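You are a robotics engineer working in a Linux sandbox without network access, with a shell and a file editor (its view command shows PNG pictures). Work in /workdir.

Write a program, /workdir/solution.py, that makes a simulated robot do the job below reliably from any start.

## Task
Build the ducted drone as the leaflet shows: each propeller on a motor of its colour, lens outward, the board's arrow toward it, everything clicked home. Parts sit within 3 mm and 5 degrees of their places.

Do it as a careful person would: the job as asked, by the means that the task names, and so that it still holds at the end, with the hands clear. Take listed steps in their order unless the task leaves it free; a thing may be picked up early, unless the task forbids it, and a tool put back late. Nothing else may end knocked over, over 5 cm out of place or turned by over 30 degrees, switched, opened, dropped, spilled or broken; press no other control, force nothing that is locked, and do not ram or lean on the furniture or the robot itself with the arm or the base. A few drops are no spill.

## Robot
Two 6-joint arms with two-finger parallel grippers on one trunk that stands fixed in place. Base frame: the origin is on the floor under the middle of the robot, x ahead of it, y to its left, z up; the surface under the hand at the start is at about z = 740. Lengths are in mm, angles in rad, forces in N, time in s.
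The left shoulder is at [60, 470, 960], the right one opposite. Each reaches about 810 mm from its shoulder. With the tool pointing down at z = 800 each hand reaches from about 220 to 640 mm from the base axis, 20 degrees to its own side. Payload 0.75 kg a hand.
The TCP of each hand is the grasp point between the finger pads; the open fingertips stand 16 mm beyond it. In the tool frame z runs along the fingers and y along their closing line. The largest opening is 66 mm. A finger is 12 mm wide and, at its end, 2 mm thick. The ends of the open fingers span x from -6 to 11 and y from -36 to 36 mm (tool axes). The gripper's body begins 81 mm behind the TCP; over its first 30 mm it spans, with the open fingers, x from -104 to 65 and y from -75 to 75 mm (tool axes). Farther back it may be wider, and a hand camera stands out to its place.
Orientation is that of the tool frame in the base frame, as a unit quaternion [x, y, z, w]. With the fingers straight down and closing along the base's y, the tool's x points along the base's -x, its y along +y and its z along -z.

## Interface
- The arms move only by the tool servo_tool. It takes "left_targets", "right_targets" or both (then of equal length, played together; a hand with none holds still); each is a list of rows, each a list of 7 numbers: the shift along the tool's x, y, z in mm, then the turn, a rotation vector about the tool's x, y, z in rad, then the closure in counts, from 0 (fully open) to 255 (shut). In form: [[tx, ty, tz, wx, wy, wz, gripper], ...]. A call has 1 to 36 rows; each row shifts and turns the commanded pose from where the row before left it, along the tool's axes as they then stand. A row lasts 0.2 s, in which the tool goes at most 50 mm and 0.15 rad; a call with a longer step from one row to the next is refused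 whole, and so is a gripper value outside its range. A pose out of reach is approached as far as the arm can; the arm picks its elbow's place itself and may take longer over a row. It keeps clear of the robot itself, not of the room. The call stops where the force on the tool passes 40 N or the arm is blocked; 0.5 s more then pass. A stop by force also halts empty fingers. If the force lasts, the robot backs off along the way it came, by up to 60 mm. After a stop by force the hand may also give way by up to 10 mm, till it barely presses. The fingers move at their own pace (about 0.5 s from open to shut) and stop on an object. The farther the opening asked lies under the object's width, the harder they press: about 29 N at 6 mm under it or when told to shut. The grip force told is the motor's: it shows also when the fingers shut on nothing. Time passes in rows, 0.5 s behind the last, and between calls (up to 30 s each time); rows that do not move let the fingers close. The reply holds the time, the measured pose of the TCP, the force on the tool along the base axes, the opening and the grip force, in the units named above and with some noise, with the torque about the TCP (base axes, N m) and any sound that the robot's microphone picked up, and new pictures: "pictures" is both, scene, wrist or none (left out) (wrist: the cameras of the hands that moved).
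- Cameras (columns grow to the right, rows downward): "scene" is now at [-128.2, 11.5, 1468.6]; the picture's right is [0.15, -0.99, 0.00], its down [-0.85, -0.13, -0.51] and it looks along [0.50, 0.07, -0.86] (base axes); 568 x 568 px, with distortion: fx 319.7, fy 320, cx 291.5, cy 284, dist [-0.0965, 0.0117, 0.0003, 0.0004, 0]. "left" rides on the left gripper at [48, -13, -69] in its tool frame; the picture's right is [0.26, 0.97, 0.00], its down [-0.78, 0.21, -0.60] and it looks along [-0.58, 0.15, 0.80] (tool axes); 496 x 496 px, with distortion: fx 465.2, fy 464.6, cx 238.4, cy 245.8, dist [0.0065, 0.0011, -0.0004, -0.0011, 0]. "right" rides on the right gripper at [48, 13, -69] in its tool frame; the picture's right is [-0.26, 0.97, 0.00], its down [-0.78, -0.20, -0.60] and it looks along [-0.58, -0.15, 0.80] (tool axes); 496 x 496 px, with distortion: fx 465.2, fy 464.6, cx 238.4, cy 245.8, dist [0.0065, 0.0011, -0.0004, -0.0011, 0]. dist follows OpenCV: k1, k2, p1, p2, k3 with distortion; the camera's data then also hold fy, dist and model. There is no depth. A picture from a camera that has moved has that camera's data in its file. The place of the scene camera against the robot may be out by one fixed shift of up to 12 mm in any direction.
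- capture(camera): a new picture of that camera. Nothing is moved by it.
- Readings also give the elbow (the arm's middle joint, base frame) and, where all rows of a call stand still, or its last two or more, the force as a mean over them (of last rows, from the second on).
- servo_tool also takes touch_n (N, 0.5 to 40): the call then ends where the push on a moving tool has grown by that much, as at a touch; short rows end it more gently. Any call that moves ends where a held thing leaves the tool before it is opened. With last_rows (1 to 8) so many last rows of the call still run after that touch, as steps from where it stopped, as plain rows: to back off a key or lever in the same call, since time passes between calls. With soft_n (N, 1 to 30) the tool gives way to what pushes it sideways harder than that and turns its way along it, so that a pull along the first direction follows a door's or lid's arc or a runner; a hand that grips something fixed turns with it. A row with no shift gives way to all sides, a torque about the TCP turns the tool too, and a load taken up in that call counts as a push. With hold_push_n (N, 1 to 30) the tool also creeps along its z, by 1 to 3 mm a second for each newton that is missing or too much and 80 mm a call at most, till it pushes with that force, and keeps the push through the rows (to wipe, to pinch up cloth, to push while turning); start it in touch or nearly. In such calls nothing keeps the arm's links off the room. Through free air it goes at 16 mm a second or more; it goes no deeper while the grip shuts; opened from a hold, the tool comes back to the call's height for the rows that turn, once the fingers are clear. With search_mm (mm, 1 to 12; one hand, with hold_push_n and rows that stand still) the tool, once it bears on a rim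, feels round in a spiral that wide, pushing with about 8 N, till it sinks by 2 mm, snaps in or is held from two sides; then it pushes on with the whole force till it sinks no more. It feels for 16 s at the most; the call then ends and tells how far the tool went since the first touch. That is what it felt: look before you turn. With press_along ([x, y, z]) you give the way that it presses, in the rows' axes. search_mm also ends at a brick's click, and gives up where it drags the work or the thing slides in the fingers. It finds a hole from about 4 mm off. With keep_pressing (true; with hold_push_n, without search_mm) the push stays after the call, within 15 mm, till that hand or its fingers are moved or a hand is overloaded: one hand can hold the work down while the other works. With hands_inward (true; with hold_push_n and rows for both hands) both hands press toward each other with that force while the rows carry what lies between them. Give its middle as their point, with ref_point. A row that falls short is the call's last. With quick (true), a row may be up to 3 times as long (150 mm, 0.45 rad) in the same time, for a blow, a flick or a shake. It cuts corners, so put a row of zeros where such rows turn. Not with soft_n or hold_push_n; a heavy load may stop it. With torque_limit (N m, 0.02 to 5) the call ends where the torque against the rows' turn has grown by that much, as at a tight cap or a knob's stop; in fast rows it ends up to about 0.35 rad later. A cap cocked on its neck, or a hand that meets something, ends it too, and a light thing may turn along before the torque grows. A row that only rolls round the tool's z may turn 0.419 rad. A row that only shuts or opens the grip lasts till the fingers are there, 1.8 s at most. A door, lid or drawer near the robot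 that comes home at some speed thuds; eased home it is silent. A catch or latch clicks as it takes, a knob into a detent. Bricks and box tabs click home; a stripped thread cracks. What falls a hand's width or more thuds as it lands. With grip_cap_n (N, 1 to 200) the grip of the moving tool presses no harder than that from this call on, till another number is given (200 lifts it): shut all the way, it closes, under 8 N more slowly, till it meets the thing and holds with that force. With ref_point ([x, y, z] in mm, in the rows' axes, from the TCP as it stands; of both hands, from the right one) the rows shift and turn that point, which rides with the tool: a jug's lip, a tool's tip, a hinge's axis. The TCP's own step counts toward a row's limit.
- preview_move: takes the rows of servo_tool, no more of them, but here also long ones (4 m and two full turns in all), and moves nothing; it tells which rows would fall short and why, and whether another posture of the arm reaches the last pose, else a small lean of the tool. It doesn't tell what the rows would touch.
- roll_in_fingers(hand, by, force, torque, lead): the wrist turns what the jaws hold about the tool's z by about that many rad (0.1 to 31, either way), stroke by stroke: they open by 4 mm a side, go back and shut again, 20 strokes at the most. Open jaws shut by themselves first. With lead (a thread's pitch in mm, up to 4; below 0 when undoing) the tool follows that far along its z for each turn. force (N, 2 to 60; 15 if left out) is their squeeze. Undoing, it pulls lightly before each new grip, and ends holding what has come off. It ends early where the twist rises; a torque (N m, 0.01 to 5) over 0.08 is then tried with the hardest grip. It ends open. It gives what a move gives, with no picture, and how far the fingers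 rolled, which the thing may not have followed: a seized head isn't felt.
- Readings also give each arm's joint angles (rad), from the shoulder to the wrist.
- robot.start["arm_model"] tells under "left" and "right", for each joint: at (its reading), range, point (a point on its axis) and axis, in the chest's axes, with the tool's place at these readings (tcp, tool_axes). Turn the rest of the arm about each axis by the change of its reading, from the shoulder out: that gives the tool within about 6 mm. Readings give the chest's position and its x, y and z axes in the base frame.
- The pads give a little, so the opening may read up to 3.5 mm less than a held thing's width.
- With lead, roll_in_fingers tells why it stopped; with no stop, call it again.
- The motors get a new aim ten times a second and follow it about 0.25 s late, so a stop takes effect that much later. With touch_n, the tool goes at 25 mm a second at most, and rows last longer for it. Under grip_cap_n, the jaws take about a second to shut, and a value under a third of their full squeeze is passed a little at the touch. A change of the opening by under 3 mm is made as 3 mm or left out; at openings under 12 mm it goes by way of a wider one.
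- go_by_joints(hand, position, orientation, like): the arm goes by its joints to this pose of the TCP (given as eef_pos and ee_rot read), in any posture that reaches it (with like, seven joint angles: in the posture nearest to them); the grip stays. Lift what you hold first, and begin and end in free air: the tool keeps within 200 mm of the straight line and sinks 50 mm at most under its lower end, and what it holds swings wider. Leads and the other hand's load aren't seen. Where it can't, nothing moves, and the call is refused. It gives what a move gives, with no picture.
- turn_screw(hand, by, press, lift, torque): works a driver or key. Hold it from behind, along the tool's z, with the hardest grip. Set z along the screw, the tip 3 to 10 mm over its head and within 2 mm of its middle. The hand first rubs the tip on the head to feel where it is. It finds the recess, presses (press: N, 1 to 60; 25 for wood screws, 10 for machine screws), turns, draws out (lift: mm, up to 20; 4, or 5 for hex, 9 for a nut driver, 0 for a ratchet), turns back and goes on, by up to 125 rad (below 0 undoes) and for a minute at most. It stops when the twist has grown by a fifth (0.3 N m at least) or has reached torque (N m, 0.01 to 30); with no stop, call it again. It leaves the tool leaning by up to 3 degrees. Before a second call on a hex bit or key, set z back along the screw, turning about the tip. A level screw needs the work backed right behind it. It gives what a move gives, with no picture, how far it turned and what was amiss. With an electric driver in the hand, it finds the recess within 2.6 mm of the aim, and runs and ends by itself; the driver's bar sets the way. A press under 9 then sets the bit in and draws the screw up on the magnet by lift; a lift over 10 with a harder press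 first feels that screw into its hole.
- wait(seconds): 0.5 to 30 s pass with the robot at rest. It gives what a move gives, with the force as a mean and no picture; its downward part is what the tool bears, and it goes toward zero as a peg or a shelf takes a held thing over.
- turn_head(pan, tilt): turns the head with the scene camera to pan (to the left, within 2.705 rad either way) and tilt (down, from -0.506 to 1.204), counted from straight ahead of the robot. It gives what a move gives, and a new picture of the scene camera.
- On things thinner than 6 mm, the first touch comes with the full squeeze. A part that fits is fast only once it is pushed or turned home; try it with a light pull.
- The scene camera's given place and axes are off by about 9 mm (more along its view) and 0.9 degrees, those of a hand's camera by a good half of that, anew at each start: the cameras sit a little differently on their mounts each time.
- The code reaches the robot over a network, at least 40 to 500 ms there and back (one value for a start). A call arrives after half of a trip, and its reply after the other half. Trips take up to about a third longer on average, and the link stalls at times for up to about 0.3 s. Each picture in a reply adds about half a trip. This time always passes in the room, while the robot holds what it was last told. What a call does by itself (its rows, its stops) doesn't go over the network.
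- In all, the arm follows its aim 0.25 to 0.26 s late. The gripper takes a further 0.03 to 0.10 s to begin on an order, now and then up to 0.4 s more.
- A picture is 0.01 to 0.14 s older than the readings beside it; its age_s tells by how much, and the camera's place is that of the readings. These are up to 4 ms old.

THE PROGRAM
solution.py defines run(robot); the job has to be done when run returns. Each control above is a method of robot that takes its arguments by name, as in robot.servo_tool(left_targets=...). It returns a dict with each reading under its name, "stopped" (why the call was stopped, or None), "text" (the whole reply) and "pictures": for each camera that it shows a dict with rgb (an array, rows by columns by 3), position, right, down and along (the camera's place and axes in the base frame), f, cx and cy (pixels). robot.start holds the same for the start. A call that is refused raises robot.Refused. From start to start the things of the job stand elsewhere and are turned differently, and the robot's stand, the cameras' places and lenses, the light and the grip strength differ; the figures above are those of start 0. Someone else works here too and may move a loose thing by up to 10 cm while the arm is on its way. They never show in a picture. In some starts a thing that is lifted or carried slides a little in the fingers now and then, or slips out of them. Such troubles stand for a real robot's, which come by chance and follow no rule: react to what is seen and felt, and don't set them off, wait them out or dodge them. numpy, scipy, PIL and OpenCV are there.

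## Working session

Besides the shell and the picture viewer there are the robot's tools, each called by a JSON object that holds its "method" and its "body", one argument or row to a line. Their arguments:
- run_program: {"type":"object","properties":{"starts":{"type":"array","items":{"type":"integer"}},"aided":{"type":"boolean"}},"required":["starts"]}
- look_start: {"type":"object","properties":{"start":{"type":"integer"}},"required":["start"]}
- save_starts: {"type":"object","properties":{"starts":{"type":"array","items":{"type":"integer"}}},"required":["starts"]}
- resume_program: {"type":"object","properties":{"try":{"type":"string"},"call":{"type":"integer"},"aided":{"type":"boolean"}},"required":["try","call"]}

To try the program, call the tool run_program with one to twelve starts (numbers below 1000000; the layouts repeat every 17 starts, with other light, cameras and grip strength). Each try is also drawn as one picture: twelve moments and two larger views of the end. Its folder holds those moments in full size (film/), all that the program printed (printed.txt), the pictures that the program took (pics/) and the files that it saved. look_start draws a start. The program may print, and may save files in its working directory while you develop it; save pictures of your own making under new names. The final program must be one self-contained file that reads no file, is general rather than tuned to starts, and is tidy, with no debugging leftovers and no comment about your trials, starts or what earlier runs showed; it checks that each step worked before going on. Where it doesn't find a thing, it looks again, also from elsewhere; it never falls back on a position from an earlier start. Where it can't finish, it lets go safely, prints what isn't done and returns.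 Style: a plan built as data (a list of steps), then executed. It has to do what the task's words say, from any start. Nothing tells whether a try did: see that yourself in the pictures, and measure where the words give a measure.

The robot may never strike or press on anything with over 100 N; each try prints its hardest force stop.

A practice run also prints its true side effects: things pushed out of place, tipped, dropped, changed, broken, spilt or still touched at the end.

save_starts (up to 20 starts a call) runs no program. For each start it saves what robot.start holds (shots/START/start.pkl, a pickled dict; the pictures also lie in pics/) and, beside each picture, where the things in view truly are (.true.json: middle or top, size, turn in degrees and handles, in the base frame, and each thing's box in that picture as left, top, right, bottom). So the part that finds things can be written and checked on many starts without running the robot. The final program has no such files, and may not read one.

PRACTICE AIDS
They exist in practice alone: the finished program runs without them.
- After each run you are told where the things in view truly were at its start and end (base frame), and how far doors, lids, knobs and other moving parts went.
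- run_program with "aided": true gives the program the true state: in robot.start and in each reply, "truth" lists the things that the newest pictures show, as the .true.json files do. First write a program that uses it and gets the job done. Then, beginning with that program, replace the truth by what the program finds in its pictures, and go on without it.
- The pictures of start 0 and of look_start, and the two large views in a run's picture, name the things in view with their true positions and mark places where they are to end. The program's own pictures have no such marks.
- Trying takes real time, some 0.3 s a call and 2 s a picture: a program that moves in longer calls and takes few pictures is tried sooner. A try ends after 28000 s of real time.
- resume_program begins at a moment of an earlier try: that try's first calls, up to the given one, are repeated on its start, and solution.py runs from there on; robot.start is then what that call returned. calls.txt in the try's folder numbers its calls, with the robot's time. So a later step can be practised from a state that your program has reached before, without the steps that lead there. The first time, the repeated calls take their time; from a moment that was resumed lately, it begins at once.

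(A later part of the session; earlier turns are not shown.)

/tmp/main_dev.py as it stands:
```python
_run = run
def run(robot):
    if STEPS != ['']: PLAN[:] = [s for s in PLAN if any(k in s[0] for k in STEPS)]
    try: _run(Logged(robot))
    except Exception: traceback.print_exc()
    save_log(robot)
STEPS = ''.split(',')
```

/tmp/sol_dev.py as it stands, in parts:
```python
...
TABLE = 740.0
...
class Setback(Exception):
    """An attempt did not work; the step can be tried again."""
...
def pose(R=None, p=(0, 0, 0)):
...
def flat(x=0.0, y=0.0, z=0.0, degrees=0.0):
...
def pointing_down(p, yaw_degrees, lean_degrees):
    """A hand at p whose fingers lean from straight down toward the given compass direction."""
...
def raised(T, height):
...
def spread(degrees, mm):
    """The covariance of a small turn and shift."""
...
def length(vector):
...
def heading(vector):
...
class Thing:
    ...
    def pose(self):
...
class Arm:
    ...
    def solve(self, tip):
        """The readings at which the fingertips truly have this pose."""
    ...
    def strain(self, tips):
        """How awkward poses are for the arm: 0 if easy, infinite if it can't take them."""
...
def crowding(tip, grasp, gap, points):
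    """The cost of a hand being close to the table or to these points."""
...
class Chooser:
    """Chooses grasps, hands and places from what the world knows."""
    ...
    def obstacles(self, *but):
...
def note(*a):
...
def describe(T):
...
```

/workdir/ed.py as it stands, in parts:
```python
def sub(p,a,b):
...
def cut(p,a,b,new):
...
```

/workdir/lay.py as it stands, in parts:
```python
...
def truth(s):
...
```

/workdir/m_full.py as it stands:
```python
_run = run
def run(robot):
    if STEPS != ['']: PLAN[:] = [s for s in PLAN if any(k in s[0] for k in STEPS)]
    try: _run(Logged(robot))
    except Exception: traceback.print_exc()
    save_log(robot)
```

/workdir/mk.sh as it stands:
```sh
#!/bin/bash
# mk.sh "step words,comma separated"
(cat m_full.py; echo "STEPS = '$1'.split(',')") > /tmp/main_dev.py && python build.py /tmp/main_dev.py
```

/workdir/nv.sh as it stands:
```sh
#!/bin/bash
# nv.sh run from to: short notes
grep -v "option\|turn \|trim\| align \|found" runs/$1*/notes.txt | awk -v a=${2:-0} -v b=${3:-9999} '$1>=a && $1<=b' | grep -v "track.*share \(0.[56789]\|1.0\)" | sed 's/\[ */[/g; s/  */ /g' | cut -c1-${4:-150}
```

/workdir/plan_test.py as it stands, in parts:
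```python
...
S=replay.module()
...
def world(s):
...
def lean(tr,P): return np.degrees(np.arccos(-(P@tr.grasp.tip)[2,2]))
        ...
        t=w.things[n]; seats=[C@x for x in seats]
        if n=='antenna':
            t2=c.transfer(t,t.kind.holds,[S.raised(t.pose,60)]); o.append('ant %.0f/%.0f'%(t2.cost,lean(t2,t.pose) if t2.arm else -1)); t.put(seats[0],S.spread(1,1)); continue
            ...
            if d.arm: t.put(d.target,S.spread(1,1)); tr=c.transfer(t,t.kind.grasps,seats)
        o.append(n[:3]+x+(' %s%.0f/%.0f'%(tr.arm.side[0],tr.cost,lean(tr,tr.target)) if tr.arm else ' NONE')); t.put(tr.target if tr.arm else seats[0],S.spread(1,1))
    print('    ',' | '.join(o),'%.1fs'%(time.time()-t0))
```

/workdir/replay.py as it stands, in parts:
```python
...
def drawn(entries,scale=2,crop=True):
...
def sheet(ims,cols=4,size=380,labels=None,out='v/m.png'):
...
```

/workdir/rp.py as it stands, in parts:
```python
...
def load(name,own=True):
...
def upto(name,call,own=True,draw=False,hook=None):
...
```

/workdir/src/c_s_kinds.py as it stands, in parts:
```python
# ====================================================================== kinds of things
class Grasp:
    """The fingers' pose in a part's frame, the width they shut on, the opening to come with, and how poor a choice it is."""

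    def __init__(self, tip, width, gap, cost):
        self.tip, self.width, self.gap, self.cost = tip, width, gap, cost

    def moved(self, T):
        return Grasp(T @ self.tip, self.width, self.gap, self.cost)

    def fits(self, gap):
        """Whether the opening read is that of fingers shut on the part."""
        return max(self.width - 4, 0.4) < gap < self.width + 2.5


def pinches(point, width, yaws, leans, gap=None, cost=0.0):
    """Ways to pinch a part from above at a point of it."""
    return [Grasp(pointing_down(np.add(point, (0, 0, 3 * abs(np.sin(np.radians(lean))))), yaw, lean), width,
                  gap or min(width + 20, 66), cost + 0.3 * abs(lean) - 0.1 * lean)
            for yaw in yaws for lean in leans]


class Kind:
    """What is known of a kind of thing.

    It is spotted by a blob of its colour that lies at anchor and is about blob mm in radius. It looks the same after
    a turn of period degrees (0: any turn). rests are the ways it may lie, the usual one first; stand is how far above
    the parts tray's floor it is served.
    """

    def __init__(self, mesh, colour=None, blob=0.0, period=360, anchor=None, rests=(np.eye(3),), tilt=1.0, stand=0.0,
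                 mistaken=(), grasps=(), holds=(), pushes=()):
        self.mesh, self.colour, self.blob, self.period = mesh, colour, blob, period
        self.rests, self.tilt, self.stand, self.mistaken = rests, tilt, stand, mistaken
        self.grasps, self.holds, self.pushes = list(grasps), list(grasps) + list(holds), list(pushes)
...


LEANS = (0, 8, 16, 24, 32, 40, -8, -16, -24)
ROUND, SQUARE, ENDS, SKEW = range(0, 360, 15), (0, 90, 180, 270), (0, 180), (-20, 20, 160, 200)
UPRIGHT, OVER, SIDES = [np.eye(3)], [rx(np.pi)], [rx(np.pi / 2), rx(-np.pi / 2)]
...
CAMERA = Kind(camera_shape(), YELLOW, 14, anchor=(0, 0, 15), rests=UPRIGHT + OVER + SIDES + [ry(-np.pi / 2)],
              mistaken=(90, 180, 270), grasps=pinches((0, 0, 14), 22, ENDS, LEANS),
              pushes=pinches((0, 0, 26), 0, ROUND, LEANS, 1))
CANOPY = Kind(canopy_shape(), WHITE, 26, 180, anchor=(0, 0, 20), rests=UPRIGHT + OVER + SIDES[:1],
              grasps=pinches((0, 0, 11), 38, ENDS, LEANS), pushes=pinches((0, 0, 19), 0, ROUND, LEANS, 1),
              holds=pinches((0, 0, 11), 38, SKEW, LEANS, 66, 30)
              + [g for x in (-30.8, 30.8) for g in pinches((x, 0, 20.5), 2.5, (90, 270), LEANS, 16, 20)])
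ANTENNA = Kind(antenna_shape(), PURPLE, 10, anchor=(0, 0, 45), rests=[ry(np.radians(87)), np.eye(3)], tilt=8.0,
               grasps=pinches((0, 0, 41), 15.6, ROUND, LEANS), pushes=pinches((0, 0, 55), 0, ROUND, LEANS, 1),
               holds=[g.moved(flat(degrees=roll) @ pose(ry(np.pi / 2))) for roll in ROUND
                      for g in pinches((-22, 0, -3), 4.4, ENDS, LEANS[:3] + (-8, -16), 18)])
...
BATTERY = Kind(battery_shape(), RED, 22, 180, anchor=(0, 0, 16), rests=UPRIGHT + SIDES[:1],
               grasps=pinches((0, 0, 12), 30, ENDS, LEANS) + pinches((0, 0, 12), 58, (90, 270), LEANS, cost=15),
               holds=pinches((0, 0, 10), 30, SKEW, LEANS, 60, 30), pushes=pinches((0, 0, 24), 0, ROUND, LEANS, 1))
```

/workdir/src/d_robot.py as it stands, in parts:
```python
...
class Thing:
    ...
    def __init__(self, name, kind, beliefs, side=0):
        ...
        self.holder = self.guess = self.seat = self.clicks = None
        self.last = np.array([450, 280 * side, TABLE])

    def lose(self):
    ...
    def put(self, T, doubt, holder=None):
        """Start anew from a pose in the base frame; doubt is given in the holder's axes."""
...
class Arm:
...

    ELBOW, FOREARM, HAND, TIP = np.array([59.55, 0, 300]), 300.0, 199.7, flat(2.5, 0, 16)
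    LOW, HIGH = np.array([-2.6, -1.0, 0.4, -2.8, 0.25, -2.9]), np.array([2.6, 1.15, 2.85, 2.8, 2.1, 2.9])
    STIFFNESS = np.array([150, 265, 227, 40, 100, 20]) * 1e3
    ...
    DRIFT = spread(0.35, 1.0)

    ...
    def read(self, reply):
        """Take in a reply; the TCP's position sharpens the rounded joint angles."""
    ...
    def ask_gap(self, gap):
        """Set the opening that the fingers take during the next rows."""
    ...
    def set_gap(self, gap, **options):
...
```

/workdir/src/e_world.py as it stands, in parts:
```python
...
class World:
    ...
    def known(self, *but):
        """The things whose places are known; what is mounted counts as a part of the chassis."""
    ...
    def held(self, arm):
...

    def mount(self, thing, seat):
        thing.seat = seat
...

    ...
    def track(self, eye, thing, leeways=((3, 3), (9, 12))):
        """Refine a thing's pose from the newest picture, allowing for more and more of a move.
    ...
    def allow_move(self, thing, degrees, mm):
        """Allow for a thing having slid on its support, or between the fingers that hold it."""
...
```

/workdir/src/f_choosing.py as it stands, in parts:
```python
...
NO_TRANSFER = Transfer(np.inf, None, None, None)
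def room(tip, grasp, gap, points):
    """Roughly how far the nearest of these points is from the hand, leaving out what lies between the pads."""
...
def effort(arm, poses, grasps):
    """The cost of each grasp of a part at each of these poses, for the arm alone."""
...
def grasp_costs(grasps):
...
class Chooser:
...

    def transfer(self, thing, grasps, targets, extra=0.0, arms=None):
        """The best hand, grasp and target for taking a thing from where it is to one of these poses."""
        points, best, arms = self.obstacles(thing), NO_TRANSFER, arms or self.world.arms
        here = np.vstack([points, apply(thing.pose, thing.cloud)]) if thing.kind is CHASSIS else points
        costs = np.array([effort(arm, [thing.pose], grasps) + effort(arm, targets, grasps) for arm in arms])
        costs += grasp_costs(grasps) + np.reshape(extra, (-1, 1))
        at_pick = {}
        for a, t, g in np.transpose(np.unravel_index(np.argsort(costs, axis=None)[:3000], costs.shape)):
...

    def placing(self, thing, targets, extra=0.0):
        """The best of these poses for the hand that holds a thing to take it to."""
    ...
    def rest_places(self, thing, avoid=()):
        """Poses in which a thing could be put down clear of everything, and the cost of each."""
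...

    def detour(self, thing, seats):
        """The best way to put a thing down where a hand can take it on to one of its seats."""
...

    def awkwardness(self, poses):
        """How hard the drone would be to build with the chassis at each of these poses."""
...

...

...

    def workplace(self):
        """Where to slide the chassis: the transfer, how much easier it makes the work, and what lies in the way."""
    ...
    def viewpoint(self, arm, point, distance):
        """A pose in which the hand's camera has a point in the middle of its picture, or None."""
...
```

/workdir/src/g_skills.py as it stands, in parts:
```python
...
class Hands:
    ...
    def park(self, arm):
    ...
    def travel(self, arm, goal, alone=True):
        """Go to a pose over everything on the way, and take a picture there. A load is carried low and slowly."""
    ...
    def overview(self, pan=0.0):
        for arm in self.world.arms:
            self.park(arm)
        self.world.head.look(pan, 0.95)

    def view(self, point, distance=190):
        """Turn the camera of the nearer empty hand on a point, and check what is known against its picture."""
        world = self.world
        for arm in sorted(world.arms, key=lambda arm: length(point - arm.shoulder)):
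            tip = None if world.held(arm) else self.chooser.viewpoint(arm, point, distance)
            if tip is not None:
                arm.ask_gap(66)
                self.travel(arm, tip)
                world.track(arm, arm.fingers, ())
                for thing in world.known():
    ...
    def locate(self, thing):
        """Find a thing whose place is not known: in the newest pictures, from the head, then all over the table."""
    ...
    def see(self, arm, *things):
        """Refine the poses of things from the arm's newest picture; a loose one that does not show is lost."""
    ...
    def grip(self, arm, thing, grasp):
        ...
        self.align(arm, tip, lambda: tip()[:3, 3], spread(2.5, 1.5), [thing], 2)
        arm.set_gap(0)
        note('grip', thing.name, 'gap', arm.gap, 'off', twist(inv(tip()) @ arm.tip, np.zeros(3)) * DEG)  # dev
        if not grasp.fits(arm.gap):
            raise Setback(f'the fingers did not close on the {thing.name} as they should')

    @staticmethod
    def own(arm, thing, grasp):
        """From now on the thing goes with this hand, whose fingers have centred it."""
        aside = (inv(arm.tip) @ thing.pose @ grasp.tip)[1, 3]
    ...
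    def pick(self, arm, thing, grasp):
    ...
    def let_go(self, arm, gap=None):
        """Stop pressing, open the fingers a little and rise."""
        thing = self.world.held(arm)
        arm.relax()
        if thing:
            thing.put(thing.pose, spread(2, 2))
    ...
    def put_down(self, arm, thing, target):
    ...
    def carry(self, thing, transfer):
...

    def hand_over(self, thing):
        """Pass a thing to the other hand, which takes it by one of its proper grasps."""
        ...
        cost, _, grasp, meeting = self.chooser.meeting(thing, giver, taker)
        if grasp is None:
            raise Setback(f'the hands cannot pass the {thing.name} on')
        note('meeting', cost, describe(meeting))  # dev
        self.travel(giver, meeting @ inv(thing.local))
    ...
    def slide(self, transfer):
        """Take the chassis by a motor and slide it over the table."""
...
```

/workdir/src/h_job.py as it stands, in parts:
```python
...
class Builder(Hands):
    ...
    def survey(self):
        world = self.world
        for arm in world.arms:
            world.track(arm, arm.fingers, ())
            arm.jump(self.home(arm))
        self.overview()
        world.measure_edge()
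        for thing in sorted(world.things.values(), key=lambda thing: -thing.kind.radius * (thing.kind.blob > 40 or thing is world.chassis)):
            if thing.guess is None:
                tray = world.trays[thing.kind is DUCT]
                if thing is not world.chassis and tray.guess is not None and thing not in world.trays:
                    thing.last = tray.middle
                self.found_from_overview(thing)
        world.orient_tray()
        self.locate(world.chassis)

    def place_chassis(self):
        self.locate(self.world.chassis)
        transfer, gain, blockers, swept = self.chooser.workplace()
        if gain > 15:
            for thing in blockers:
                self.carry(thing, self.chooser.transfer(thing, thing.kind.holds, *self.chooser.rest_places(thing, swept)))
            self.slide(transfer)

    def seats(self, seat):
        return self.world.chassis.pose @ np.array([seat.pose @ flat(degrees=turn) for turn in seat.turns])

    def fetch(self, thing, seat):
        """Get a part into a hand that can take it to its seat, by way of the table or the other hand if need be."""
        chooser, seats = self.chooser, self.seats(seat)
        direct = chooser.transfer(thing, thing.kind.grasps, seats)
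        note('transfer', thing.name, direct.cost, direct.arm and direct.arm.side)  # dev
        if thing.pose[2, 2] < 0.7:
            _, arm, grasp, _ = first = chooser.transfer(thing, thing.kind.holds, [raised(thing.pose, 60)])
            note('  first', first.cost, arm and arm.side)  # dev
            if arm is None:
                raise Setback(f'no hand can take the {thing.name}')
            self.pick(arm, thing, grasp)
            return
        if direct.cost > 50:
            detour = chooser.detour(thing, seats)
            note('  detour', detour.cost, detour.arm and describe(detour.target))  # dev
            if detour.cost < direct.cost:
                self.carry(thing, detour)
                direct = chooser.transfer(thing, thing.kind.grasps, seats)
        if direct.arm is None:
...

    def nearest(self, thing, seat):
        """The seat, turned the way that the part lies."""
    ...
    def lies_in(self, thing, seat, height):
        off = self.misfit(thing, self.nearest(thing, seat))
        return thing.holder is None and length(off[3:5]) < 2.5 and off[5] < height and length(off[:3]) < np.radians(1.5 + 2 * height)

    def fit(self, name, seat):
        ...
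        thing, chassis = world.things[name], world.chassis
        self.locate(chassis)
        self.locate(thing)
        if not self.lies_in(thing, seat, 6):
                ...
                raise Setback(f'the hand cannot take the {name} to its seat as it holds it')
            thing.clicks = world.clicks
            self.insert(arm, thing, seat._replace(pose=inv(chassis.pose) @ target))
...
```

```bash
cd /workdir; cat > t9.py <<'E'
from plan_test import *
w=world(7); c=S.Chooser(w); t=w.things['battery']; a=w.right
for g in t.kind.holds:
    tip=t.pose@g.tip; q=a.solve(tip)
    if np.isfinite(q).all(): print(g.width,round(g.cost),'dir %.0f lean %.0f'%(S.heading(tip[:3,2]),np.degrees(np.arccos(-tip[2,2]))),q,a.strain(tip),a.strain(S.raised(tip,60)),S.crowding(tip,g,g.gap,c.obstacles(t)))
import pickle
print(pickle.load(open('shots/7/start.pkl','rb'))['arm_model']['right']['range'])
print([u for u in lay.truth(7) if 'batt' in u['name'] or 'leaf' in u['name'] or 'stand' in u['name']])
E
python t9.py
```

```text
30 36 dir 55 lean 32 [ 0.42  1.27  0.49  0.35  0.92 -0.69] inf inf 29.589787189909714
30 38 dir 55 lean 40 [ 0.4   1.15  0.79  0.59  0.67 -0.93] inf 7.5453464611506895 inf
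[[-3.05433, 3.05433], [-1.81514, 1.22173], [0.0, 0.0], [0.03491, 3.10669], [-3.05433, 3.05433], [-1.8326, 2.19911], [-3.05433, 3.05433]]
[{'name': 'clip-in battery', 'centre': [671.0, -134.0, 752.0], 'size': [30.0, 58.0, 24.0], 'yaw': -15.0, 'tilt': 0, 'foot_top_z': [740.0, 764.0], 'box': [346, 211, 363, 224]}]
```

```bash
cd /workdir; python - <<'E'
from ed import *
sub('d_robot.py','np.array([2.6, 1.15, 2.85, 2.8, 2.1, 2.9])','np.array([2.6, 1.19, 2.85, 2.8, 2.1, 2.9])')
cut('c_s_kinds.py','class Grasp:','class Kind:','''class Grasp:
    """A way to hold a part: the fingers' pose in its frame, the width they shut on, the opening to come with, how poor a
    choice it is, and by how many degrees the pads are askew to its sides."""

    def __init__(self, tip, width, gap, cost, skew=0):
        self.tip, self.width, self.gap, self.cost, self.skew = tip, width, gap, cost, skew

    def moved(self, T):
        return Grasp(T @ self.tip, self.width, self.gap, self.cost, self.skew)

    def fits(self, gap):
        """Whether the opening read is that of fingers shut on the part."""
        return max(self.width - 4, 0.4) < gap < self.width + 2.5 + 0.35 * self.skew


def pinches(point, width, yaws, leans, gap=None, cost=0.0, skew=0):
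    """Ways to pinch a part from above at a point of it."""
    return [Grasp(pointing_down(np.add(point, (0, 0, 3 * abs(np.sin(np.radians(lean))))), yaw + turn, lean), width,
                  gap or min(width + 20 + skew / 2, 66), cost + 0.3 * abs(lean) - 0.1 * lean + skew, skew)
            for yaw in yaws for turn in {-skew, skew} for lean in leans]


def along(reach, height, width):
    """Ways to lift an oblong part that are off its middle or askew."""
    return [grasp for x, skew in itertools.product((-reach, 0, reach), (0, 20)) if x or skew
            for grasp in pinches((x, 0, height), width, ENDS, LEANS, None, 10 * bool(x), skew)]


''')
sub('c_s_kinds.py','ROUND, SQUARE, ENDS, SKEW = range(0, 360, 15), (0, 90, 180, 270), (0, 180), (-20, 20, 160, 200)','ROUND, SQUARE, ENDS, FLANKS = range(0, 360, 15), (0, 90, 180, 270), (0, 180), (90, 270)')
sub('c_s_kinds.py','''holds=pinches((0, 0, 11), 38, SKEW, LEANS, 66, 30)
              + [g for x in (-30.8, 30.8) for g in pinches((x, 0, 20.5), 2.5, (90, 270), LEANS, 16, 20)])''','''holds=along(24, 11, 38) + [g for x in (-30.8, 30.8) for g in pinches((x, 0, 20.5), 2.5, FLANKS, LEANS, 16, 25)])''')
sub('c_s_kinds.py','58, (90, 270), LEANS, cost=15)','58, FLANKS, LEANS, cost=15)')
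sub('c_s_kinds.py','holds=pinches((0, 0, 10), 30, SKEW, LEANS, 60, 30)','holds=along(17, 12, 30)')
sub('c_s_kinds.py','''grasps=pinches((0, 0, 14), 22, ENDS, LEANS),
''','''grasps=pinches((0, 0, 14), 22, ENDS, LEANS),
              holds=pinches((4, 0, 13), 28, FLANKS, LEANS, cost=15),
''')
sub('f_choosing.py','''    def transfer(self, thing, grasps, targets, extra=0.0, arms=None):
        """The best hand, grasp and target for taking a thing from where it is to one of these poses."""
        points, best, arms = self.obstacles(thing), NO_TRANSFER, arms or self.world.arms
''','''    def transfer(self, thing, grasps, targets, extra=0.0, without=None):
        """The best empty hand, grasp and target for taking a thing from where it is to one of these poses."""
        points, best, arms = self.obstacles(thing, without), NO_TRANSFER, self.world.empty_arms()
        if not (len(arms) and len(targets)):
            return best
''')
sub('f_choosing.py','''        costs += grasp_costs(grasps) + np.reshape(extra, (-1, 1))
''','''        costs += grasp_costs(grasps) + np.reshape(extra, (-1, 1)) + [8 * thing.missed.count(grasp) for grasp in grasps]
''')
cut('f_choosing.py','    def detour(self','    def awkwardness','''    def taking(self, thing, seats, without=None):
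        """The best way to take a part: toward its seats if it stands upright, else just up into the air."""
        if thing.pose[2, 2] > 0.7:
            return self.transfer(thing, thing.kind.grasps, seats, without=without)
        return self.transfer(thing, thing.kind.holds, [raised(thing.pose, 60)], without=without)

    def clearing(self, thing, avoid):
        """The best way to put a thing down away from these points."""
        return self.transfer(thing, thing.kind.holds, *self.rest_places(thing, avoid))

    def detour(self, thing, seats):
        """The best way to put a thing down where a hand can take it on to one of its seats."""
        poses, costs = self.rest_places(thing)
        grasps = thing.kind.grasps
        if not poses or thing.pose[2, 2] < 0.7:
            return NO_TRANSFER
        onward = [(effort(arm, poses, grasps) + effort(arm, seats, grasps).min(0) + grasp_costs(grasps)).min(1)
                  for arm in self.world.arms]
        return self.transfer(thing, thing.kind.holds, poses, costs + np.min(onward, axis=0))

    def preparation(self, thing, seats):
        """What to move first, and how, so that a part is easier to take: the part itself or a neighbour."""
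        options = [(thing, self.detour(thing, seats))]
        for other in self.world.known(thing, self.world.chassis, *self.world.trays):
            if length(other.middle - thing.middle) < other.kind.radius + thing.kind.radius + 70:
                cost = self.taking(thing, seats, without=other).cost
                if cost < 60:
                    away = self.clearing(other, [thing.middle])
                    options.append((other, away._replace(cost=away.cost + cost)))
        return min(options, key=lambda option: option[1].cost)

''')
sub('e_world.py','''    def mount(self, thing, seat):''','''    def empty_arms(self):
        return [arm for arm in self.arms if self.held(arm) is None]

    def mount(self, thing, seat):''')
sub('d_robot.py','''        self.last = np.array([450, 280 * side, TABLE])
''','''        self.last, self.missed = np.array([450, 280 * side, TABLE]), []
''')
sub('g_skills.py','''        for arm in sorted(world.arms, key=lambda arm: length(point - arm.shoulder)):
            tip = None if world.held(arm) else self.chooser.viewpoint(arm, point, distance)
''','''        for arm in sorted(world.empty_arms(), key=lambda arm: length(point - arm.shoulder)):
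            tip = self.chooser.viewpoint(arm, point, distance)
''')
sub('g_skills.py','''        arm.ask_gap(66)
        self.travel(arm, tip(65), alone=thing.holder is None)
''','''        thing.missed.append(grasp)
        arm.ask_gap(66)
        self.travel(arm, tip(65), alone=thing.holder is None)
''')
sub('g_skills.py','''        arm.set_gap(0)
''','''        arm.set_gap(0, look=grasp.skew > 0)
''')
sub('g_skills.py','''            raise Setback(f'the fingers did not close on the {thing.name} as they should')
''','''            raise Setback(f'the fingers did not close on the {thing.name} as they should')
        if grasp.skew:
            self.world.allow_move(thing, grasp.skew / 2, 3)
            self.world.track(arm, thing)
''')
sub('g_skills.py','''    def hand_over(self, thing):''','''    def set_aside(self, arm):
        """Put down what a hand holds, wherever there is room."""
        thing = self.world.held(arm)
        target = self.chooser.placing(thing, *self.chooser.rest_places(thing)).target
        if target is None:
            raise Setback(f'there is no place to put the {thing.name} down')
        self.put_down(arm, thing, target)

    def hand_over(self, thing):''')
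sub('g_skills.py','''        if grasp is None:
            raise Setback(f'the hands cannot pass''','''        if grasp is None:
            self.set_aside(giver)
            raise Setback(f'the hands cannot pass''')
cut('h_job.py','    def place_chassis','    def nearest','''    def place_chassis(self):
        chassis = self.world.chassis
        self.locate(chassis)
        transfer, gain, blockers, swept = self.chooser.workplace()
        if gain > 15:
            for thing in blockers:
                self.carry(thing, self.chooser.clearing(thing, swept))
            self.slide(transfer)
        chassis.last = chassis.middle

    def seats(self, seat):
        return self.world.chassis.pose @ np.array([seat.pose @ flat(degrees=turn) for turn in seat.turns])

    def fetch(self, thing, seat):
        """Get a part into a hand, after moving it or a neighbour to a better place if need be."""
        taking = self.chooser.taking(thing, self.seats(seat))
        note('taking', thing.name, taking.cost, taking.arm and taking.arm.side)  # dev
        if taking.cost > 60:
            first, move = self.chooser.preparation(thing, self.seats(seat))
            note('  prepare', first.name, move.cost, move.arm and describe(move.target))  # dev
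            if move.cost < taking.cost:
                self.carry(first, move)
                taking = self.chooser.taking(thing, self.seats(seat))
        if taking.arm is None:
            self.see(self.view(thing.middle, 150), thing)
            raise Setback(f'no hand can take the {thing.name}')
        self.pick(taking.arm, thing, taking.grasp)

''')
cut('h_job.py','''        self.locate(chassis)
        self.locate(thing)''','''            thing.clicks = world.clicks''','''        for arm in world.arms:
            if world.held(arm) not in (None, thing):
                self.set_aside(arm)
        if chassis.guess is None or length((chassis.middle - chassis.last)[:2]) > 25:
            self.place_chassis()
        self.locate(thing)
        if not self.lies_in(thing, seat, 6):
            if thing.holder is None:
                self.fetch(thing, seat)
            if thing.holder.grasp not in thing.kind.grasps:
                self.hand_over(thing)
            arm = thing.holder
            target = self.chooser.placing(thing, self.seats(seat)).target
            if target is None:
                self.set_aside(arm)
                raise Setback(f'the hand cannot take the {name} to its seat as it holds it')
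''')
cut('h_job.py','''            thing = self.world.held(arm)
            if thing:
                target =''','''            self.park(arm)

    def attempt''','''            if self.world.held(arm):
                self.set_aside(arm)
''')
sub('h_job.py','and off[5] < height and','and off[5] < height + (thing.kind is ANTENNA) and')
s=open('plan_test.py').read()
i=s.index("        if n=='antenna':"); j=s.index("        o.append(n[:3]")
s=s[:i]+'''        tr=c.taking(t,seats); x=''
        if tr.cost>60:
            f,d=c.preparation(t,seats); x='[%.0f>%s %.0f/%.0f]'%(tr.cost,f.name[:3],d.cost,lean(d,f.pose) if d.arm else -1)
            if d.arm: f.put(d.target,S.spread(1,1)); tr=c.taking(t,seats)
        if n=='antenna' and tr.arm: tr=tr._replace(target=seats[0])
'''+s[j:]
open('plan_test.py','w').write(s)
E
./mk.sh ""; python plan_test.py | cut -c1-260 | grep "\[[0-9i]\|NONE"
```

```text
     fli r5/0 | nos[inf>can 18/8] r5/8 | can r1/0 | ant r5/98 | pin r4/8 | gre r2/0 | gre r8/24 | pin r3/0 | duc l7/24 | duc l1/0 | duc l1/0 | duc l0/0 | bat r5/8 0.9s
     fli r2/0 | nos r2/0 | can[inf>can 42/16] r1/0 | ant r2/90 | pin r2/0 | gre r2/0 | gre r9/24 | pin r5/8 | duc l7/24 | duc l0/0 | duc l0/0 | duc l0/0 | bat r2/0 0.7s
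     fli r8/0 | nos r13/16 | can r5/16 | ant r1/90 | pin r3/8 | gre r8/24 | gre r1/0 | pin r3/8 | duc l0/0 | duc l1/0 | duc l0/0 | duc l22/32 | bat[inf>bat 68/40] r3/8 1.7s
     fli r3/0 | nos r29/24 | can[inf>can 43/24] r1/0 | ant r3/90 | pin r3/8 | gre r6/16 | gre r2/0 | pin r2/0 | duc l0/0 | duc l1/0 | duc l0/0 | duc l19/16 | bat r1/0 1.8s
```

```bash
cd /workdir; sed -i 's/\.missed/.tried/g' src/*.py; ./mk.sh ""
```

```text
(no output)
```

{"method": "run_program", "body": {
  "starts": [0,7,15]
}}

```text
start 0: the program ran to its end; ended at 946 s after 371 calls; force stops 0; side effects: none; picture: runs/011_start0/film.png
truly, at the start (base frame, mm): ducted drone chassis middle [485.0, 48.0, 753.0], turned -91.0 degrees; flight board middle [445.0, -141.0, 756.0], turned -90.0 degrees; duct middle [401.0, 406.0, 757.0], turned -107.0 degrees; small green propeller middle [330.0, -151.0, 758.0], turned -90.0 degrees; duct middle [514.0, 371.0, 757.0], turned -107.0 degrees; small pink propeller middle [378.0, -151.0, 758.0], turned -90.0 degrees; duct middle [367.0, 293.0, 757.0], turned -107.0 degrees; small pink propeller middle [330.0, -255.0, 758.0], turned -90.0 degrees; duct middle [480.0, 259.0, 757.0], turned -107.0 degrees; small green propeller middle [378.0, -255.0, 758.0], turned -90.0 degrees; nose camera middle [442.0, -207.0, 758.0], turned -90.0 degrees; tail antenna middle [295.0, -133.0, 753.0], turned 77.0 degrees; canopy middle [519.0, -172.0, 758.0], turned 88.0 degrees; clip-in battery middle [552.0, -238.0, 757.0], turned -164.0 degrees; small parts tray middle [442.0, -203.0, 749.0], turned -90.0 degrees; duct tray middle [441.0, 332.0, 745.0], turned -107.0 degrees
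truly, at the end (base frame, mm): ducted drone chassis middle [312.0, 30.0, 753.0], turned -87.0 degrees; duct middle [362.0, -32.0, 759.0], turned 148.0 degrees; small green propeller middle [362.0, -32.0, 764.0], turned -116.0 degrees; duct middle [268.0, -36.0, 759.0], turned -161.0 degrees; small pink propeller middle [268.0, -36.0, 764.0], turned -118.0 degrees; duct middle [356.0, 96.0, 759.0], turned -164.0 degrees; small pink propeller middle [356.0, 96.0, 764.0], turned -133.0 degrees; duct middle [262.0, 92.0, 759.0], turned -138.0 degrees; small green propeller middle [262.0, 92.0, 764.0], turned -117.0 degrees; nose camera middle [252.0, 27.0, 760.0], turned -88.0 degrees; tail antenna middle [368.0, 32.0, 775.0], turned 100.0 degrees; canopy middle [312.0, 30.0, 760.0], turned 93.0 degrees; clip-in battery middle [312.0, 30.0, 778.0], turned 92.0 degrees; duct tray middle [441.0, 332.0, 745.0], turned -107.0 degrees; small parts tray middle [441.0, -203.0, 749.0], turned -90.0 degrees
350 Setback on the way to fit the battery: the battery is not in its seat
355 Setback on the way to fit the battery: the battery is not in its seat
360 Setback on the way to fit the battery: the battery is not in its seat
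365 Setback on the way to fit the battery: the battery is not in its seat
370 Setback on the way to fit the battery: the battery is not in its seat
Not done: fit the battery

start 7: the program ran to its end; ended at 340 s after 153 calls; force stops 0; side effects: kd antenna is still touched; picture: runs/011_start7/film.png
truly, at the start (base frame, mm): ducted drone chassis middle [537.0, 36.0, 753.0], turned 180.0 degrees; flight board middle [496.0, -164.0, 756.0], turned -95.0 degrees; duct middle [428.0, 390.0, 757.0], turned 172.0 degrees; small green propeller middle [380.0, -164.0, 758.0], turned -95.0 degrees; duct middle [548.0, 373.0, 757.0], turned -100.0 degrees; small pink propeller middle [427.0, -168.0, 758.0], turned -95.0 degrees; duct middle [445.0, 255.0, 757.0], turned -92.0 degrees; small pink propeller middle [370.0, -268.0, 758.0], turned -95.0 degrees; duct middle [563.0, 251.0, 757.0], turned -92.0 degrees; small green propeller middle [418.0, -272.0, 758.0], turned -95.0 degrees; nose camera middle [486.0, -230.0, 758.0], turned -95.0 degrees; tail antenna middle [482.0, -92.0, 748.0], turned -81.0 degrees; canopy middle [574.0, -150.0, 758.0], turned 90.0 degrees; clip-in battery middle [671.0, -134.0, 752.0], turned -15.0 degrees; small parts tray middle [487.0, -226.0, 749.0], turned -95.0 degrees; duct tray middle [505.0, 312.0, 745.0], turned -92.0 degrees
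truly, at the end (base frame, mm): ducted drone chassis middle [400.0, 17.0, 753.0], turned -180.0 degrees; duct middle [428.0, 390.0, 757.0], turned 172.0 degrees; small green propeller middle [380.0, -164.0, 758.0], turned -95.0 degrees; duct middle [548.0, 373.0, 757.0], turned -100.0 degrees; small pink propeller middle [427.0, -168.0, 758.0], turned -95.0 degrees; small pink propeller middle [370.0, -268.0, 758.0], turned -95.0 degrees; duct middle [563.0, 251.0, 757.0], turned -92.0 degrees; small green propeller middle [418.0, -272.0, 758.0], turned -95.0 degrees; nose camera middle [399.0, 78.0, 760.0], turned -179.0 degrees; tail antenna middle [322.0, 96.0, 887.0], turned -134.0 degrees; canopy middle [399.0, 17.0, 760.0], turned -180.0 degrees; clip-in battery middle [671.0, -134.0, 752.0], turned -15.0 degrees; duct tray middle [505.0, 312.0, 745.0], turned -92.0 degrees; small parts tray middle [487.0, -226.0, 749.0], turned -95.0 degrees
84 Setback on the way to fit the canopy: the chassis is not where it was
121 Setback on the way to fit the antenna: there is no place to put the antenna down
125 Setback on the way to fit the antenna: there is no place to put the antenna down
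129 Setback on the way to fit the antenna: there is no place to put the antenna down
133 Setback on the way to fit the antenna: there is no place to put the antenna down
137 Setback on the way to fit the antenna: there is no place to put the antenna down
137 Setback on the way to clear the hands: there is no place to put the antenna down
141 Setback on the way to clear the hands: there is no place to put the antenna down
145 Setback on the way to clear the hands: there is no place to put the antenna down
149 Setback on the way to clear the hands: there is no place to put the antenna down
153 Setback on the way to clear the hands: there is no place to put the antenna down
Not done: fit the antenna; fit pink propeller 1; fit green propeller 1; fit green propeller 2; fit pink propeller 2; fit duct 1; fit duct 2; fit duct 3; fit duct 4; fit the battery

start 15: the program ran to its end; ended at 534 s after 172 calls; force stops 0; side effects: kd antenna is still touched; picture: runs/011_start15/film.png
truly, at the start (base frame, mm): ducted drone chassis middle [516.0, 13.0, 753.0], turned 163.0 degrees; flight board middle [445.0, -198.0, 756.0], turned -88.0 degrees; duct middle [392.0, 411.0, 757.0], turned -94.0 degrees; small green propeller middle [330.0, -213.0, 758.0], turned -88.0 degrees; duct middle [509.0, 403.0, 757.0], turned -94.0 degrees; small pink propeller middle [378.0, -211.0, 758.0], turned -88.0 degrees; duct middle [384.0, 293.0, 757.0], turned -94.0 degrees; small pink propeller middle [334.0, -317.0, 758.0], turned -88.0 degrees; duct middle [501.0, 285.0, 757.0], turned -94.0 degrees; small green propeller middle [382.0, -315.0, 758.0], turned -88.0 degrees; nose camera middle [444.0, -264.0, 758.0], turned -88.0 degrees; tail antenna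 middle [454.0, -302.0, 753.0], turned 11.0 degrees; canopy middle [651.0, -228.0, 753.0], turned -167.0 degrees; clip-in battery middle [528.0, -263.0, 757.0], turned 129.0 degrees; small parts tray middle [444.0, -260.0, 749.0], turned -88.0 degrees
truly, at the end (base frame, mm): ducted drone chassis middle [372.0, -2.0, 753.0], turned 162.0 degrees; duct middle [392.0, 411.0, 757.0], turned -94.0 degrees; small green propeller middle [330.0, -213.0, 758.0], turned -88.0 degrees; duct middle [509.0, 403.0, 757.0], turned -94.0 degrees; small pink propeller middle [378.0, -211.0, 758.0], turned -88.0 degrees; duct middle [384.0, 293.0, 757.0], turned -94.0 degrees; small pink propeller middle [334.0, -317.0, 758.0], turned -88.0 degrees; duct middle [501.0, 285.0, 757.0], turned -94.0 degrees; small green propeller middle [382.0, -315.0, 758.0], turned -88.0 degrees; tail antenna middle [320.0, -58.0, 885.0], turned -148.0 degrees; clip-in battery middle [528.0, -263.0, 757.0], turned 129.0 degrees; small parts tray middle [444.0, -260.0, 749.0], turned -88.0 degrees; duct tray middle [446.0, 348.0, 745.0], turned -94.0 degrees
117 Setback on the way to fit the antenna: the antenna is not where it was
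144 Setback on the way to fit the antenna: there is no place to put the antenna down
148 Setback on the way to fit the antenna: there is no place to put the antenna down
152 Setback on the way to fit the antenna: there is no place to put the antenna down
156 Setback on the way to fit the antenna: there is no place to put the antenna down
156 Setback on the way to clear the hands: there is no place to put the antenna down
160 Setback on the way to clear the hands: there is no place to put the antenna down
164 Setback on the way to clear the hands: there is no place to put the antenna down
168 Setback on the way to clear the hands: there is no place to put the antenna down
172 Setback on the way to clear the hands: there is no place to put the antenna down
Not done: fit the antenna; fit pink propeller 1; fit green propeller 1; fit green propeller 2; fit pink propeller 2; fit duct 1; fit duct 2; fit duct 3; fit duct 4; fit the battery
```

```bash
cd /workdir; ./nv.sh 011_start0 0 356 130 | grep -v "went to\|pressed\|TEXT" | cut -c1-120 | head -70
```

```text
 0 STEP look over the table time 0
 10 STEP slide the chassis within easy reach time 39
 10 workplace (320.0 30.0 740.0) yaw 179.4 tilt 0.0 left cost 13 from 366 free 10
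 17 grip chassis gap 17.00 off [0.16 -0.03 0.04 -0.14 0.26 -0.09]
 21 STEP fit the flight board time 71
 21 taking flight board 2.15 right
 26 grip flight board gap 27.50 off [-0.3 -0.01 0.04 0.74 0.33 0.58]
 36 checked [0.44 0.08 0.18 -0.44 -0.23 0.48]
 36 STEP fit the nose camera time 112
 36 taking nose camera 2.35 right
 42 grip nose camera gap 20.70 off [-0.37 -0.58 -0.14 -0.76 0. -0.51]
 57 checked [0.2 -0.59 -0.46 0.04 0.33 -0.41]
 57 STEP fit the canopy time 156
 57 taking canopy 2.25 right
 61 grip canopy gap 37.10 off [-0.03 -0.28 0.2 0.07 -0.53 -0.71]
 73 checked [-0.24 0.28 0.22 -0. -0. 0.14]
 73 STEP fit the antenna time 192
 73 taking antenna 5.34 right
 79 grip antenna gap 3.40 off [-1.46 0.05 0.15 0.33 1.47 0.01]
 81 meeting 3.66 (330.0 70.0 870.0) yaw 80.0 tilt 60.0
 86 grip antenna gap 14.60 off [0.28 0.29 -0.28 0.09 -0.51 -1.51]
125 checked [0.15 -0.62 0. -0.4 -0.07 1.81]
125 STEP fit pink propeller 1 time 295
125 taking pink propeller 1 1.11 right
133 grip pink propeller 1 gap 8.80 off [0.16 0.09 -0.21 0.35 -0.67 0.03]
155 checked [-0.81 -0.99 -0.01 0.07 -0.23 -0.14]
155 STEP fit green propeller 1 time 352
155 taking green propeller 1 4.30 right
161 grip green propeller 1 gap 8.80 off [-0.46 0.42 0.25 -0.23 0.13 0.28]
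175 checked [0.12 -0.64 0. -0.14 -0.03 0.23]
175 STEP fit green propeller 2 time 407
175 taking green propeller 2 1.03 right
181 grip green propeller 2 gap 8.80 off [-0.24 -0.01 0.19 -0.45 0.24 -0.52]
196 checked [0.2 -0.83 0. -0.09 0.03 -0.11]
196 STEP fit pink propeller 2 time 447
196 taking pink propeller 2 7.96 right
203 grip pink propeller 2 gap 8.80 off [-0.29 0.66 -0.15 -0.34 -0.02 -0.66]
219 checked [-0.54 -0.04 -0. -0.22 -0.36 -0.13]
219 STEP fit duct 1 time 499
219 taking duct 1 0.07 left
226 grip duct 1 gap 2.40 off [0.08 0.24 -0.2 -0.04 -0.46 -0.88]
246 checked [0.59 0.16 -0. 0.05 0.03 0.1 ]
246 STEP fit duct 2 time 567
246 taking duct 2 0.18 left
253 grip duct 2 gap 1.40 off [0.05 0.6 0. 0.03 -0.08 -0.05]
272 checked [-0.78 1.24 0.01 1.08 -0.69 -1.11]
272 STEP fit duct 3 time 632
272 taking duct 3 2.26 left
276 grip duct 3 gap 2.40 off [0.25 0.07 0.08 -0.26 -0.6 -1.17]
303 checked [0.34 0.63 -0. -0.15 0.04 -0.21]
303 STEP fit duct 4 time 753
303 taking duct 4 0.78 left
310 grip duct 4 gap 2.40 off [0.07 0.14 0.09 0.79 0.31 -0.37]
330 checked [-0.47 -0.52 -0. -0.04 -0.11 -0. ]
330 STEP fit the battery time 815
330 taking battery 3.20 right
335 grip battery gap 29.20 off [0.05 0.07 0.16 0.41 0.99 0.14]
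350 checked again [-0.93 3.34 -1.24 -1.79 0.72 2.41]
350 SETBACK the battery is not in its seat 
355 checked again [-0.73 3.28 -1.21 -1.77 0.86 2.38]
355 SETBACK the battery is not in its seat 
```

```bash
cd /workdir; ./nv.sh 011_start7 76 122 150 | grep -v "pressed"; echo; ./nv.sh 011_start15 100 145 150 | grep -v "pressed"
```

```text
 84 SETBACK the chassis is not where it was 
 90 workplace (400.0 0.0 740.0) yaw 90.8 tilt 0.0 left cost 37 from 40 free 12
 91 track right canopy share 0.31 hits 124 odd 43.6 blur 0/0 [-1.26 0.11 0.21 -0.22 -0.87 -0.2 ] (400.3 10.7 784.7) yaw -89.2 tilt 1.5
 91 went to 39.00 [0.35 -0.51 0.57 1.15 -2.89 34.48] [1.2 0.9 2.3]
 92 went to 19.00 [0.43 0.36 -0.11 -0.17 3.78 17.94] [-6.5 -8.9 1.7]
 95 went to 8.00 [0.03 -0.05 -0.28 -0.03 0.24 9.15] [-2.5 -4.4 1.3]
 96 went to 0.00 [0.1 -0. -0.34 -0.18 0.75 5.5 ] [2.6 2.5 2.8]
 97 went to 0.00 [0.11 -0.03 -0.11 -0.22 0.36 1.11] [-0.3 0.7 6.4]
 99 TEXT heard: snap
102 checked [-0.05 0.07 -0.05 0.18 -0.1 0.16]
102 STEP fit the antenna time 263
102 taking antenna 0.84 right
108 grip antenna gap 3.20 off [0.57 -0.01 -0.63 1.33 0.88 -1.08]
110 meeting 3.84 (330.0 70.0 870.0) yaw 100.0 tilt 60.0
117 grip antenna gap 14.50 off [0.77 -0.3 0.23 0.66 -0.28 0.43]
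121 SETBACK there is no place to put the antenna down 

105 grip canopy gap 37.20 off [-0.1 0.53 -0.02 1.37 -0.48 0.55]
108 went to 39.00 [0.08 -0.63 0.31 2.52 -1.09 34.37] [-1.9 -4. 1.5]
109 went to 19.00 [0.37 0.76 -0.22 -2.41 0.31 17.25] [0.9 2.5 2. ]
110 went to 8.00 [0.14 0.04 -0.2 0.34 -0.5 8.57] [1. 1.9 2.4]
111 went to 0.00 [0.13 -0.02 -0.07 -0.44 -0.01 1.07] [-4.1 -6.6 4.9]
112 TEXT heard: snap
115 checked [0.01 0.06 -0.01 0.05 -0.02 0.07]
115 STEP fit the antenna time 426
115 taking antenna 4.23 right
116 track right antenna share 0.00 hits 0 odd 0.0 blur 5/1 [0. -0. -0. 0. 0. -0.] (477.8 -299.7 755.6) yaw -169.3 tilt 89.3
116 track right antenna share 0.00 hits 0 odd 0.0 blur 16/3 [0. -0. 0. -0. 0. -0.] (477.8 -299.7 755.6) yaw -169.3 tilt 89.3
117 track right antenna share 0.00 hits 0 odd 0.0 blur 6/1 [-0. -0. -0. -0. -0. -0.] (468.0 -276.2 754.0) yaw -169.7 tilt 88.1
117 track right antenna share 0.00 hits 0 odd 0.0 blur 20/15 [0. 0. -0. 0. -0. -0.] (468.0 -276.2 754.0) yaw -169.7 tilt 88.1
117 track right antenna share 0.00 hits 0 odd 0.0 blur 66/45 [0. 0. -0. -0. -0. -0.] (468.0 -276.2 754.0) yaw -169.7 tilt 88.1
117 SETBACK the antenna is not where it was 
124 taking antenna 0.44 right
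133 grip antenna gap 3.20 off [0.51 -0.42 0.4 -0.01 1.67 -0.03]
135 meeting 3.52 (330.0 -70.0 870.0) yaw 119.2 tilt 45.0
140 grip antenna gap 14.60 off [0.21 0.01 0.16 -0.38 0.34 -1.25]
144 SETBACK there is no place to put the antenna down 
```

```bash
cd /workdir; grep -v "option\|turn \|trim" runs/011_start0/notes.txt | awk '$1>=336 && $1<=350' | sed 's/\[ */[/g; s/  */ /g' | cut -c1-150; cat > t10.py <<'E'
import rp,replay,sys
S,b=rp.upto('011_start0',350,draw=True)
d=[e for e in S.DRAW if e[0]>=347 and e[2]=='track' and e[1] in('battery','chassis')]
seen={}
for e in d: seen[e[0],e[1]]=e
replay.sheet(replay.drawn(list(seen.values()))[-4:],2,560)
E
time python t10.py
```

```text
337 track right battery share 0.88 hits 281 odd 0.1 blur 7/15 [-0.06 0.17 0.14 -0.02 -0.23 0.25] (551.5 -240.0 784.6) yaw 106.3 tilt 0.5
338 track right battery share 0.75 hits 220 odd 0.5 blur 0/0 [0.24 -0.2 -0.02 -0.03 0.01 -0.18] (312.3 30.1 800.4) yaw 2.1 tilt 0.5
338 track right chassis share 0.70 hits 291 odd 1.1 blur 7/3 [-0.34 0.02 -0.31 -0.12 -0.26 0.49] (312.7 29.1 739.8) yaw -177.4 tilt 0.3
338 track right chassis share 0.68 hits 276 odd 0.6 blur 15/27 [-0.31 0.12 -0.27 -0.16 -0.2 0.42] (312.7 29.1 739.9) yaw -177.4 tilt 0.3
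338 track right chassis share 0.68 hits 285 odd 1.0 blur 56/99 [-0.33 -0.02 -0.36 -0.13 -0.32 0.58] (312.7 29.1 739.7) yaw -177.4 tilt 0.4
338 went to 35.20 [0.4 0.5 -0.34 -0.1 0.91 34.49] [1. 2. 1.5]
339 track right battery share 0.73 hits 237 odd 0.6 blur 0/0 [0.07 -0.21 -0.11 0.03 0.04 -0.17] (312.7 31.3 781.3) yaw 2.0 tilt 0.3
339 track right chassis share 0.66 hits 281 odd 1.7 blur 0/0 [0.04 0.09 0.16 0.12 0.12 -0.66] (312.3 29.5 740.9) yaw -177.6 tilt 0.2
339 track right chassis share 0.67 hits 285 odd 0.5 blur 16/27 [-0.07 0.02 0.1 0.07 0. -0.44] (312.4 29.4 740.6) yaw -177.6 tilt 0.2
339 track right chassis share 0.67 hits 274 odd 2.9 blur 65/121 [0.18 0.12 0.16 0.1 0.25 -0.93] (312.3 29.5 741.2) yaw -177.6 tilt 0.3
339 went to 15.20 [0.23 0.08 -0.34 0.42 1.92 14.4 ] [0. 0.3 2. ]
341 track right battery share 0.67 hits 210 odd 0.3 blur 0/0 [-0.09 0.16 0.04 0.03 0.03 0.07] (313.0 30.7 777.2) yaw 2.5 tilt 0.3
341 track right battery share 0.67 hits 207 odd 0.0 blur 9/11 [-0.11 0.24 0.08 0.05 0.03 0.09] (313.0 30.7 777.2) yaw 2.6 tilt 0.4
341 track right battery share 0.66 hits 206 odd 0.0 blur 35/77 [-0.1 0.26 0.09 0.05 0.03 0.08] (313.0 30.8 777.2) yaw 2.6 tilt 0.4
341 track right chassis share 0.73 hits 324 odd 5.4 blur 0/0 [0.35 0.22 0.04 0.05 0.52 -0.54] (312.6 29.4 741.0) yaw -177.5 tilt 0.4
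341 align [0.31 -0. -0.04 0.19 -0.5 -0.01]
342 track right battery share 0.66 hits 208 odd 0.1 blur 0/0 [-0.01 -0.01 -0.04 0.03 0.02 -0.03] (312.5 29.7 773.0) yaw 2.4 tilt 0.2
342 track right battery share 0.67 hits 213 odd 0.0 blur 9/11 [-0.02 -0.06 -0.06 0.02 0.02 -0.03] (312.5 29.7 773.0) yaw 2.4 tilt 0.3
342 track right battery share 0.66 hits 210 odd 0.0 blur 35/77 [-0. 0.03 -0.01 0.04 0.02 -0.04] (312.5 29.7 773.0) yaw 2.5 tilt 0.2
342 track right chassis share 0.75 hits 347 odd 3.2 blur 3/1 [0.32 0.24 0.03 0.39 -0.23 -0.5 ] (312.1 29.8 740.6) yaw -177.4 tilt 0.4
342 went to 4.20 [-0.34 -0.06 -0.08 0.27 0.01 6.47] [0.4 -0.4 3. ]
343 track right battery share 0.67 hits 211 odd 0.1 blur 0/0 [0.01 0.05 -0.03 0.03 0.02 -0.03] (312.6 29.8 771.3) yaw 2.4 tilt 0.1
343 track right battery share 0.64 hits 207 odd 2.3 blur 9/11 [1.09 -0.94 -0.35 0.16 0.05 -1.33] (311.6 29.9 772.4) yaw 2.1 tilt 1.4
343 track right battery share 0.64 hits 205 odd 0.2 blur 35/77 [1.14 -0.78 -0.28 0.2 0.05 -1.36] (311.6 30.0 772.4) yaw 2.1 tilt 1.3
343 track right chassis share 0.73 hits 340 odd 1.0 blur 3/1 [0.16 0.14 0.03 0.03 0.1 -0.23] (312.2 29.7 740.5) yaw -177.4 tilt 0.3
343 went to 0.00 [-0.2 -0.1 -0.16 0.34 0.1 4.85] [1.8 1.5 9.2]
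344 track right battery share 0.66 hits 208 odd 0.1 blur 0/0 [0.02 0.03 -0.03 0.02 0.02 -0.04] (312.6 29.9 770.8) yaw 2.3 tilt 0.0
344 track right battery share 0.67 hits 215 odd 2.1 blur 9/11 [1.03 -1.04 -0.38 0.13 0.05 -1.28] (311.6 30.0 771.8) yaw 2.0 tilt 1.4
344 track right battery share 0.68 hits 214 odd 0.2 blur 35/77 [1.07 -0.89 -0.34 0.18 0.06 -1.34] (311.6 30.1 771.9) yaw 2.0 tilt 1.4
344 track right chassis share 0.73 hits 345 odd 0.8 blur 3/1 [0.18 0.09 0.08 0.1 -0.03 -0.19] (312.1 29.8 740.4) yaw -177.5 tilt 0.3
344 went to 0.00 [-0.12 -0.07 -0.22 0.37 0.11 4.42] [0.4 -0.7 8.1]
345 TEXT heard: snap
345 pressed 11 [312.19 29.69 778.07] [4. 4.6 12.7] 29.20
348 track right chassis share 0.79 hits 539 odd 3.6 blur 0/0 [-0.02 -0.01 -0. 0.65 0.8 0.74] (313.4 30.2 740.2) yaw -177.5 tilt 0.1
348 track right battery share 0.77 hits 160 odd 5.4 blur 13/9 [3.36 -2.81 -0.98 -0.83 -1.25 -0.98] (310.6 29.9 768.9) yaw 1.3 tilt 4.0
350 track left left fingers share 0.93 hits 157 odd 0.2 blur 0/0 [-0.09 0.02 -0.16 0.01 -0.01 -0.01] (286.5 56.5 824.4) yaw 120.1 tilt 168.1
350 track left parts tray share 0.79 hits 15 odd 0.2 blur 6/1 [-0.01 0.01 0.03 0.43 -0.55 0.8 ] (442.3 -203.0 737.7) yaw -0.1 tilt 0.0
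350 track left chassis share 0.76 hits 1147 odd 1.2 blur 5/1 [-0.18 -0. -0.15 1.09 -0.44 -0.13] (313.2 31.0 740.3) yaw -177.3 tilt 0.1
350 track left battery share 0.88 hits 168 odd 3.2 blur 0/0 [0.28 0.37 0.49 0.46 -0.54 -0.11] (311.0 31.1 768.7) yaw 1.1 tilt 3.4
350 track left chassis share 0.75 hits 1133 odd 0.2 blur 0/0 [-0.04 -0.02 -0.06 -0.08 0.11 0.02] (312.8 30.1 740.3) yaw -177.4 tilt 0.0
350 track left battery share 0.88 hits 169 odd 0.8 blur 0/0 [0.16 0.25 0.16 0.15 -0.16 -0.08] (311.0 31.0 768.7) yaw 1.3 tilt 3.3
350 checked again [-0.93 3.34 -1.24 -1.79 0.72 2.41]
350 SETBACK the battery is not in its seat 
350 Setback on the way to fit the battery: the battery is not in its seat
real	2m53.476s
user	4m12.408s
sys	0m2.644s
```

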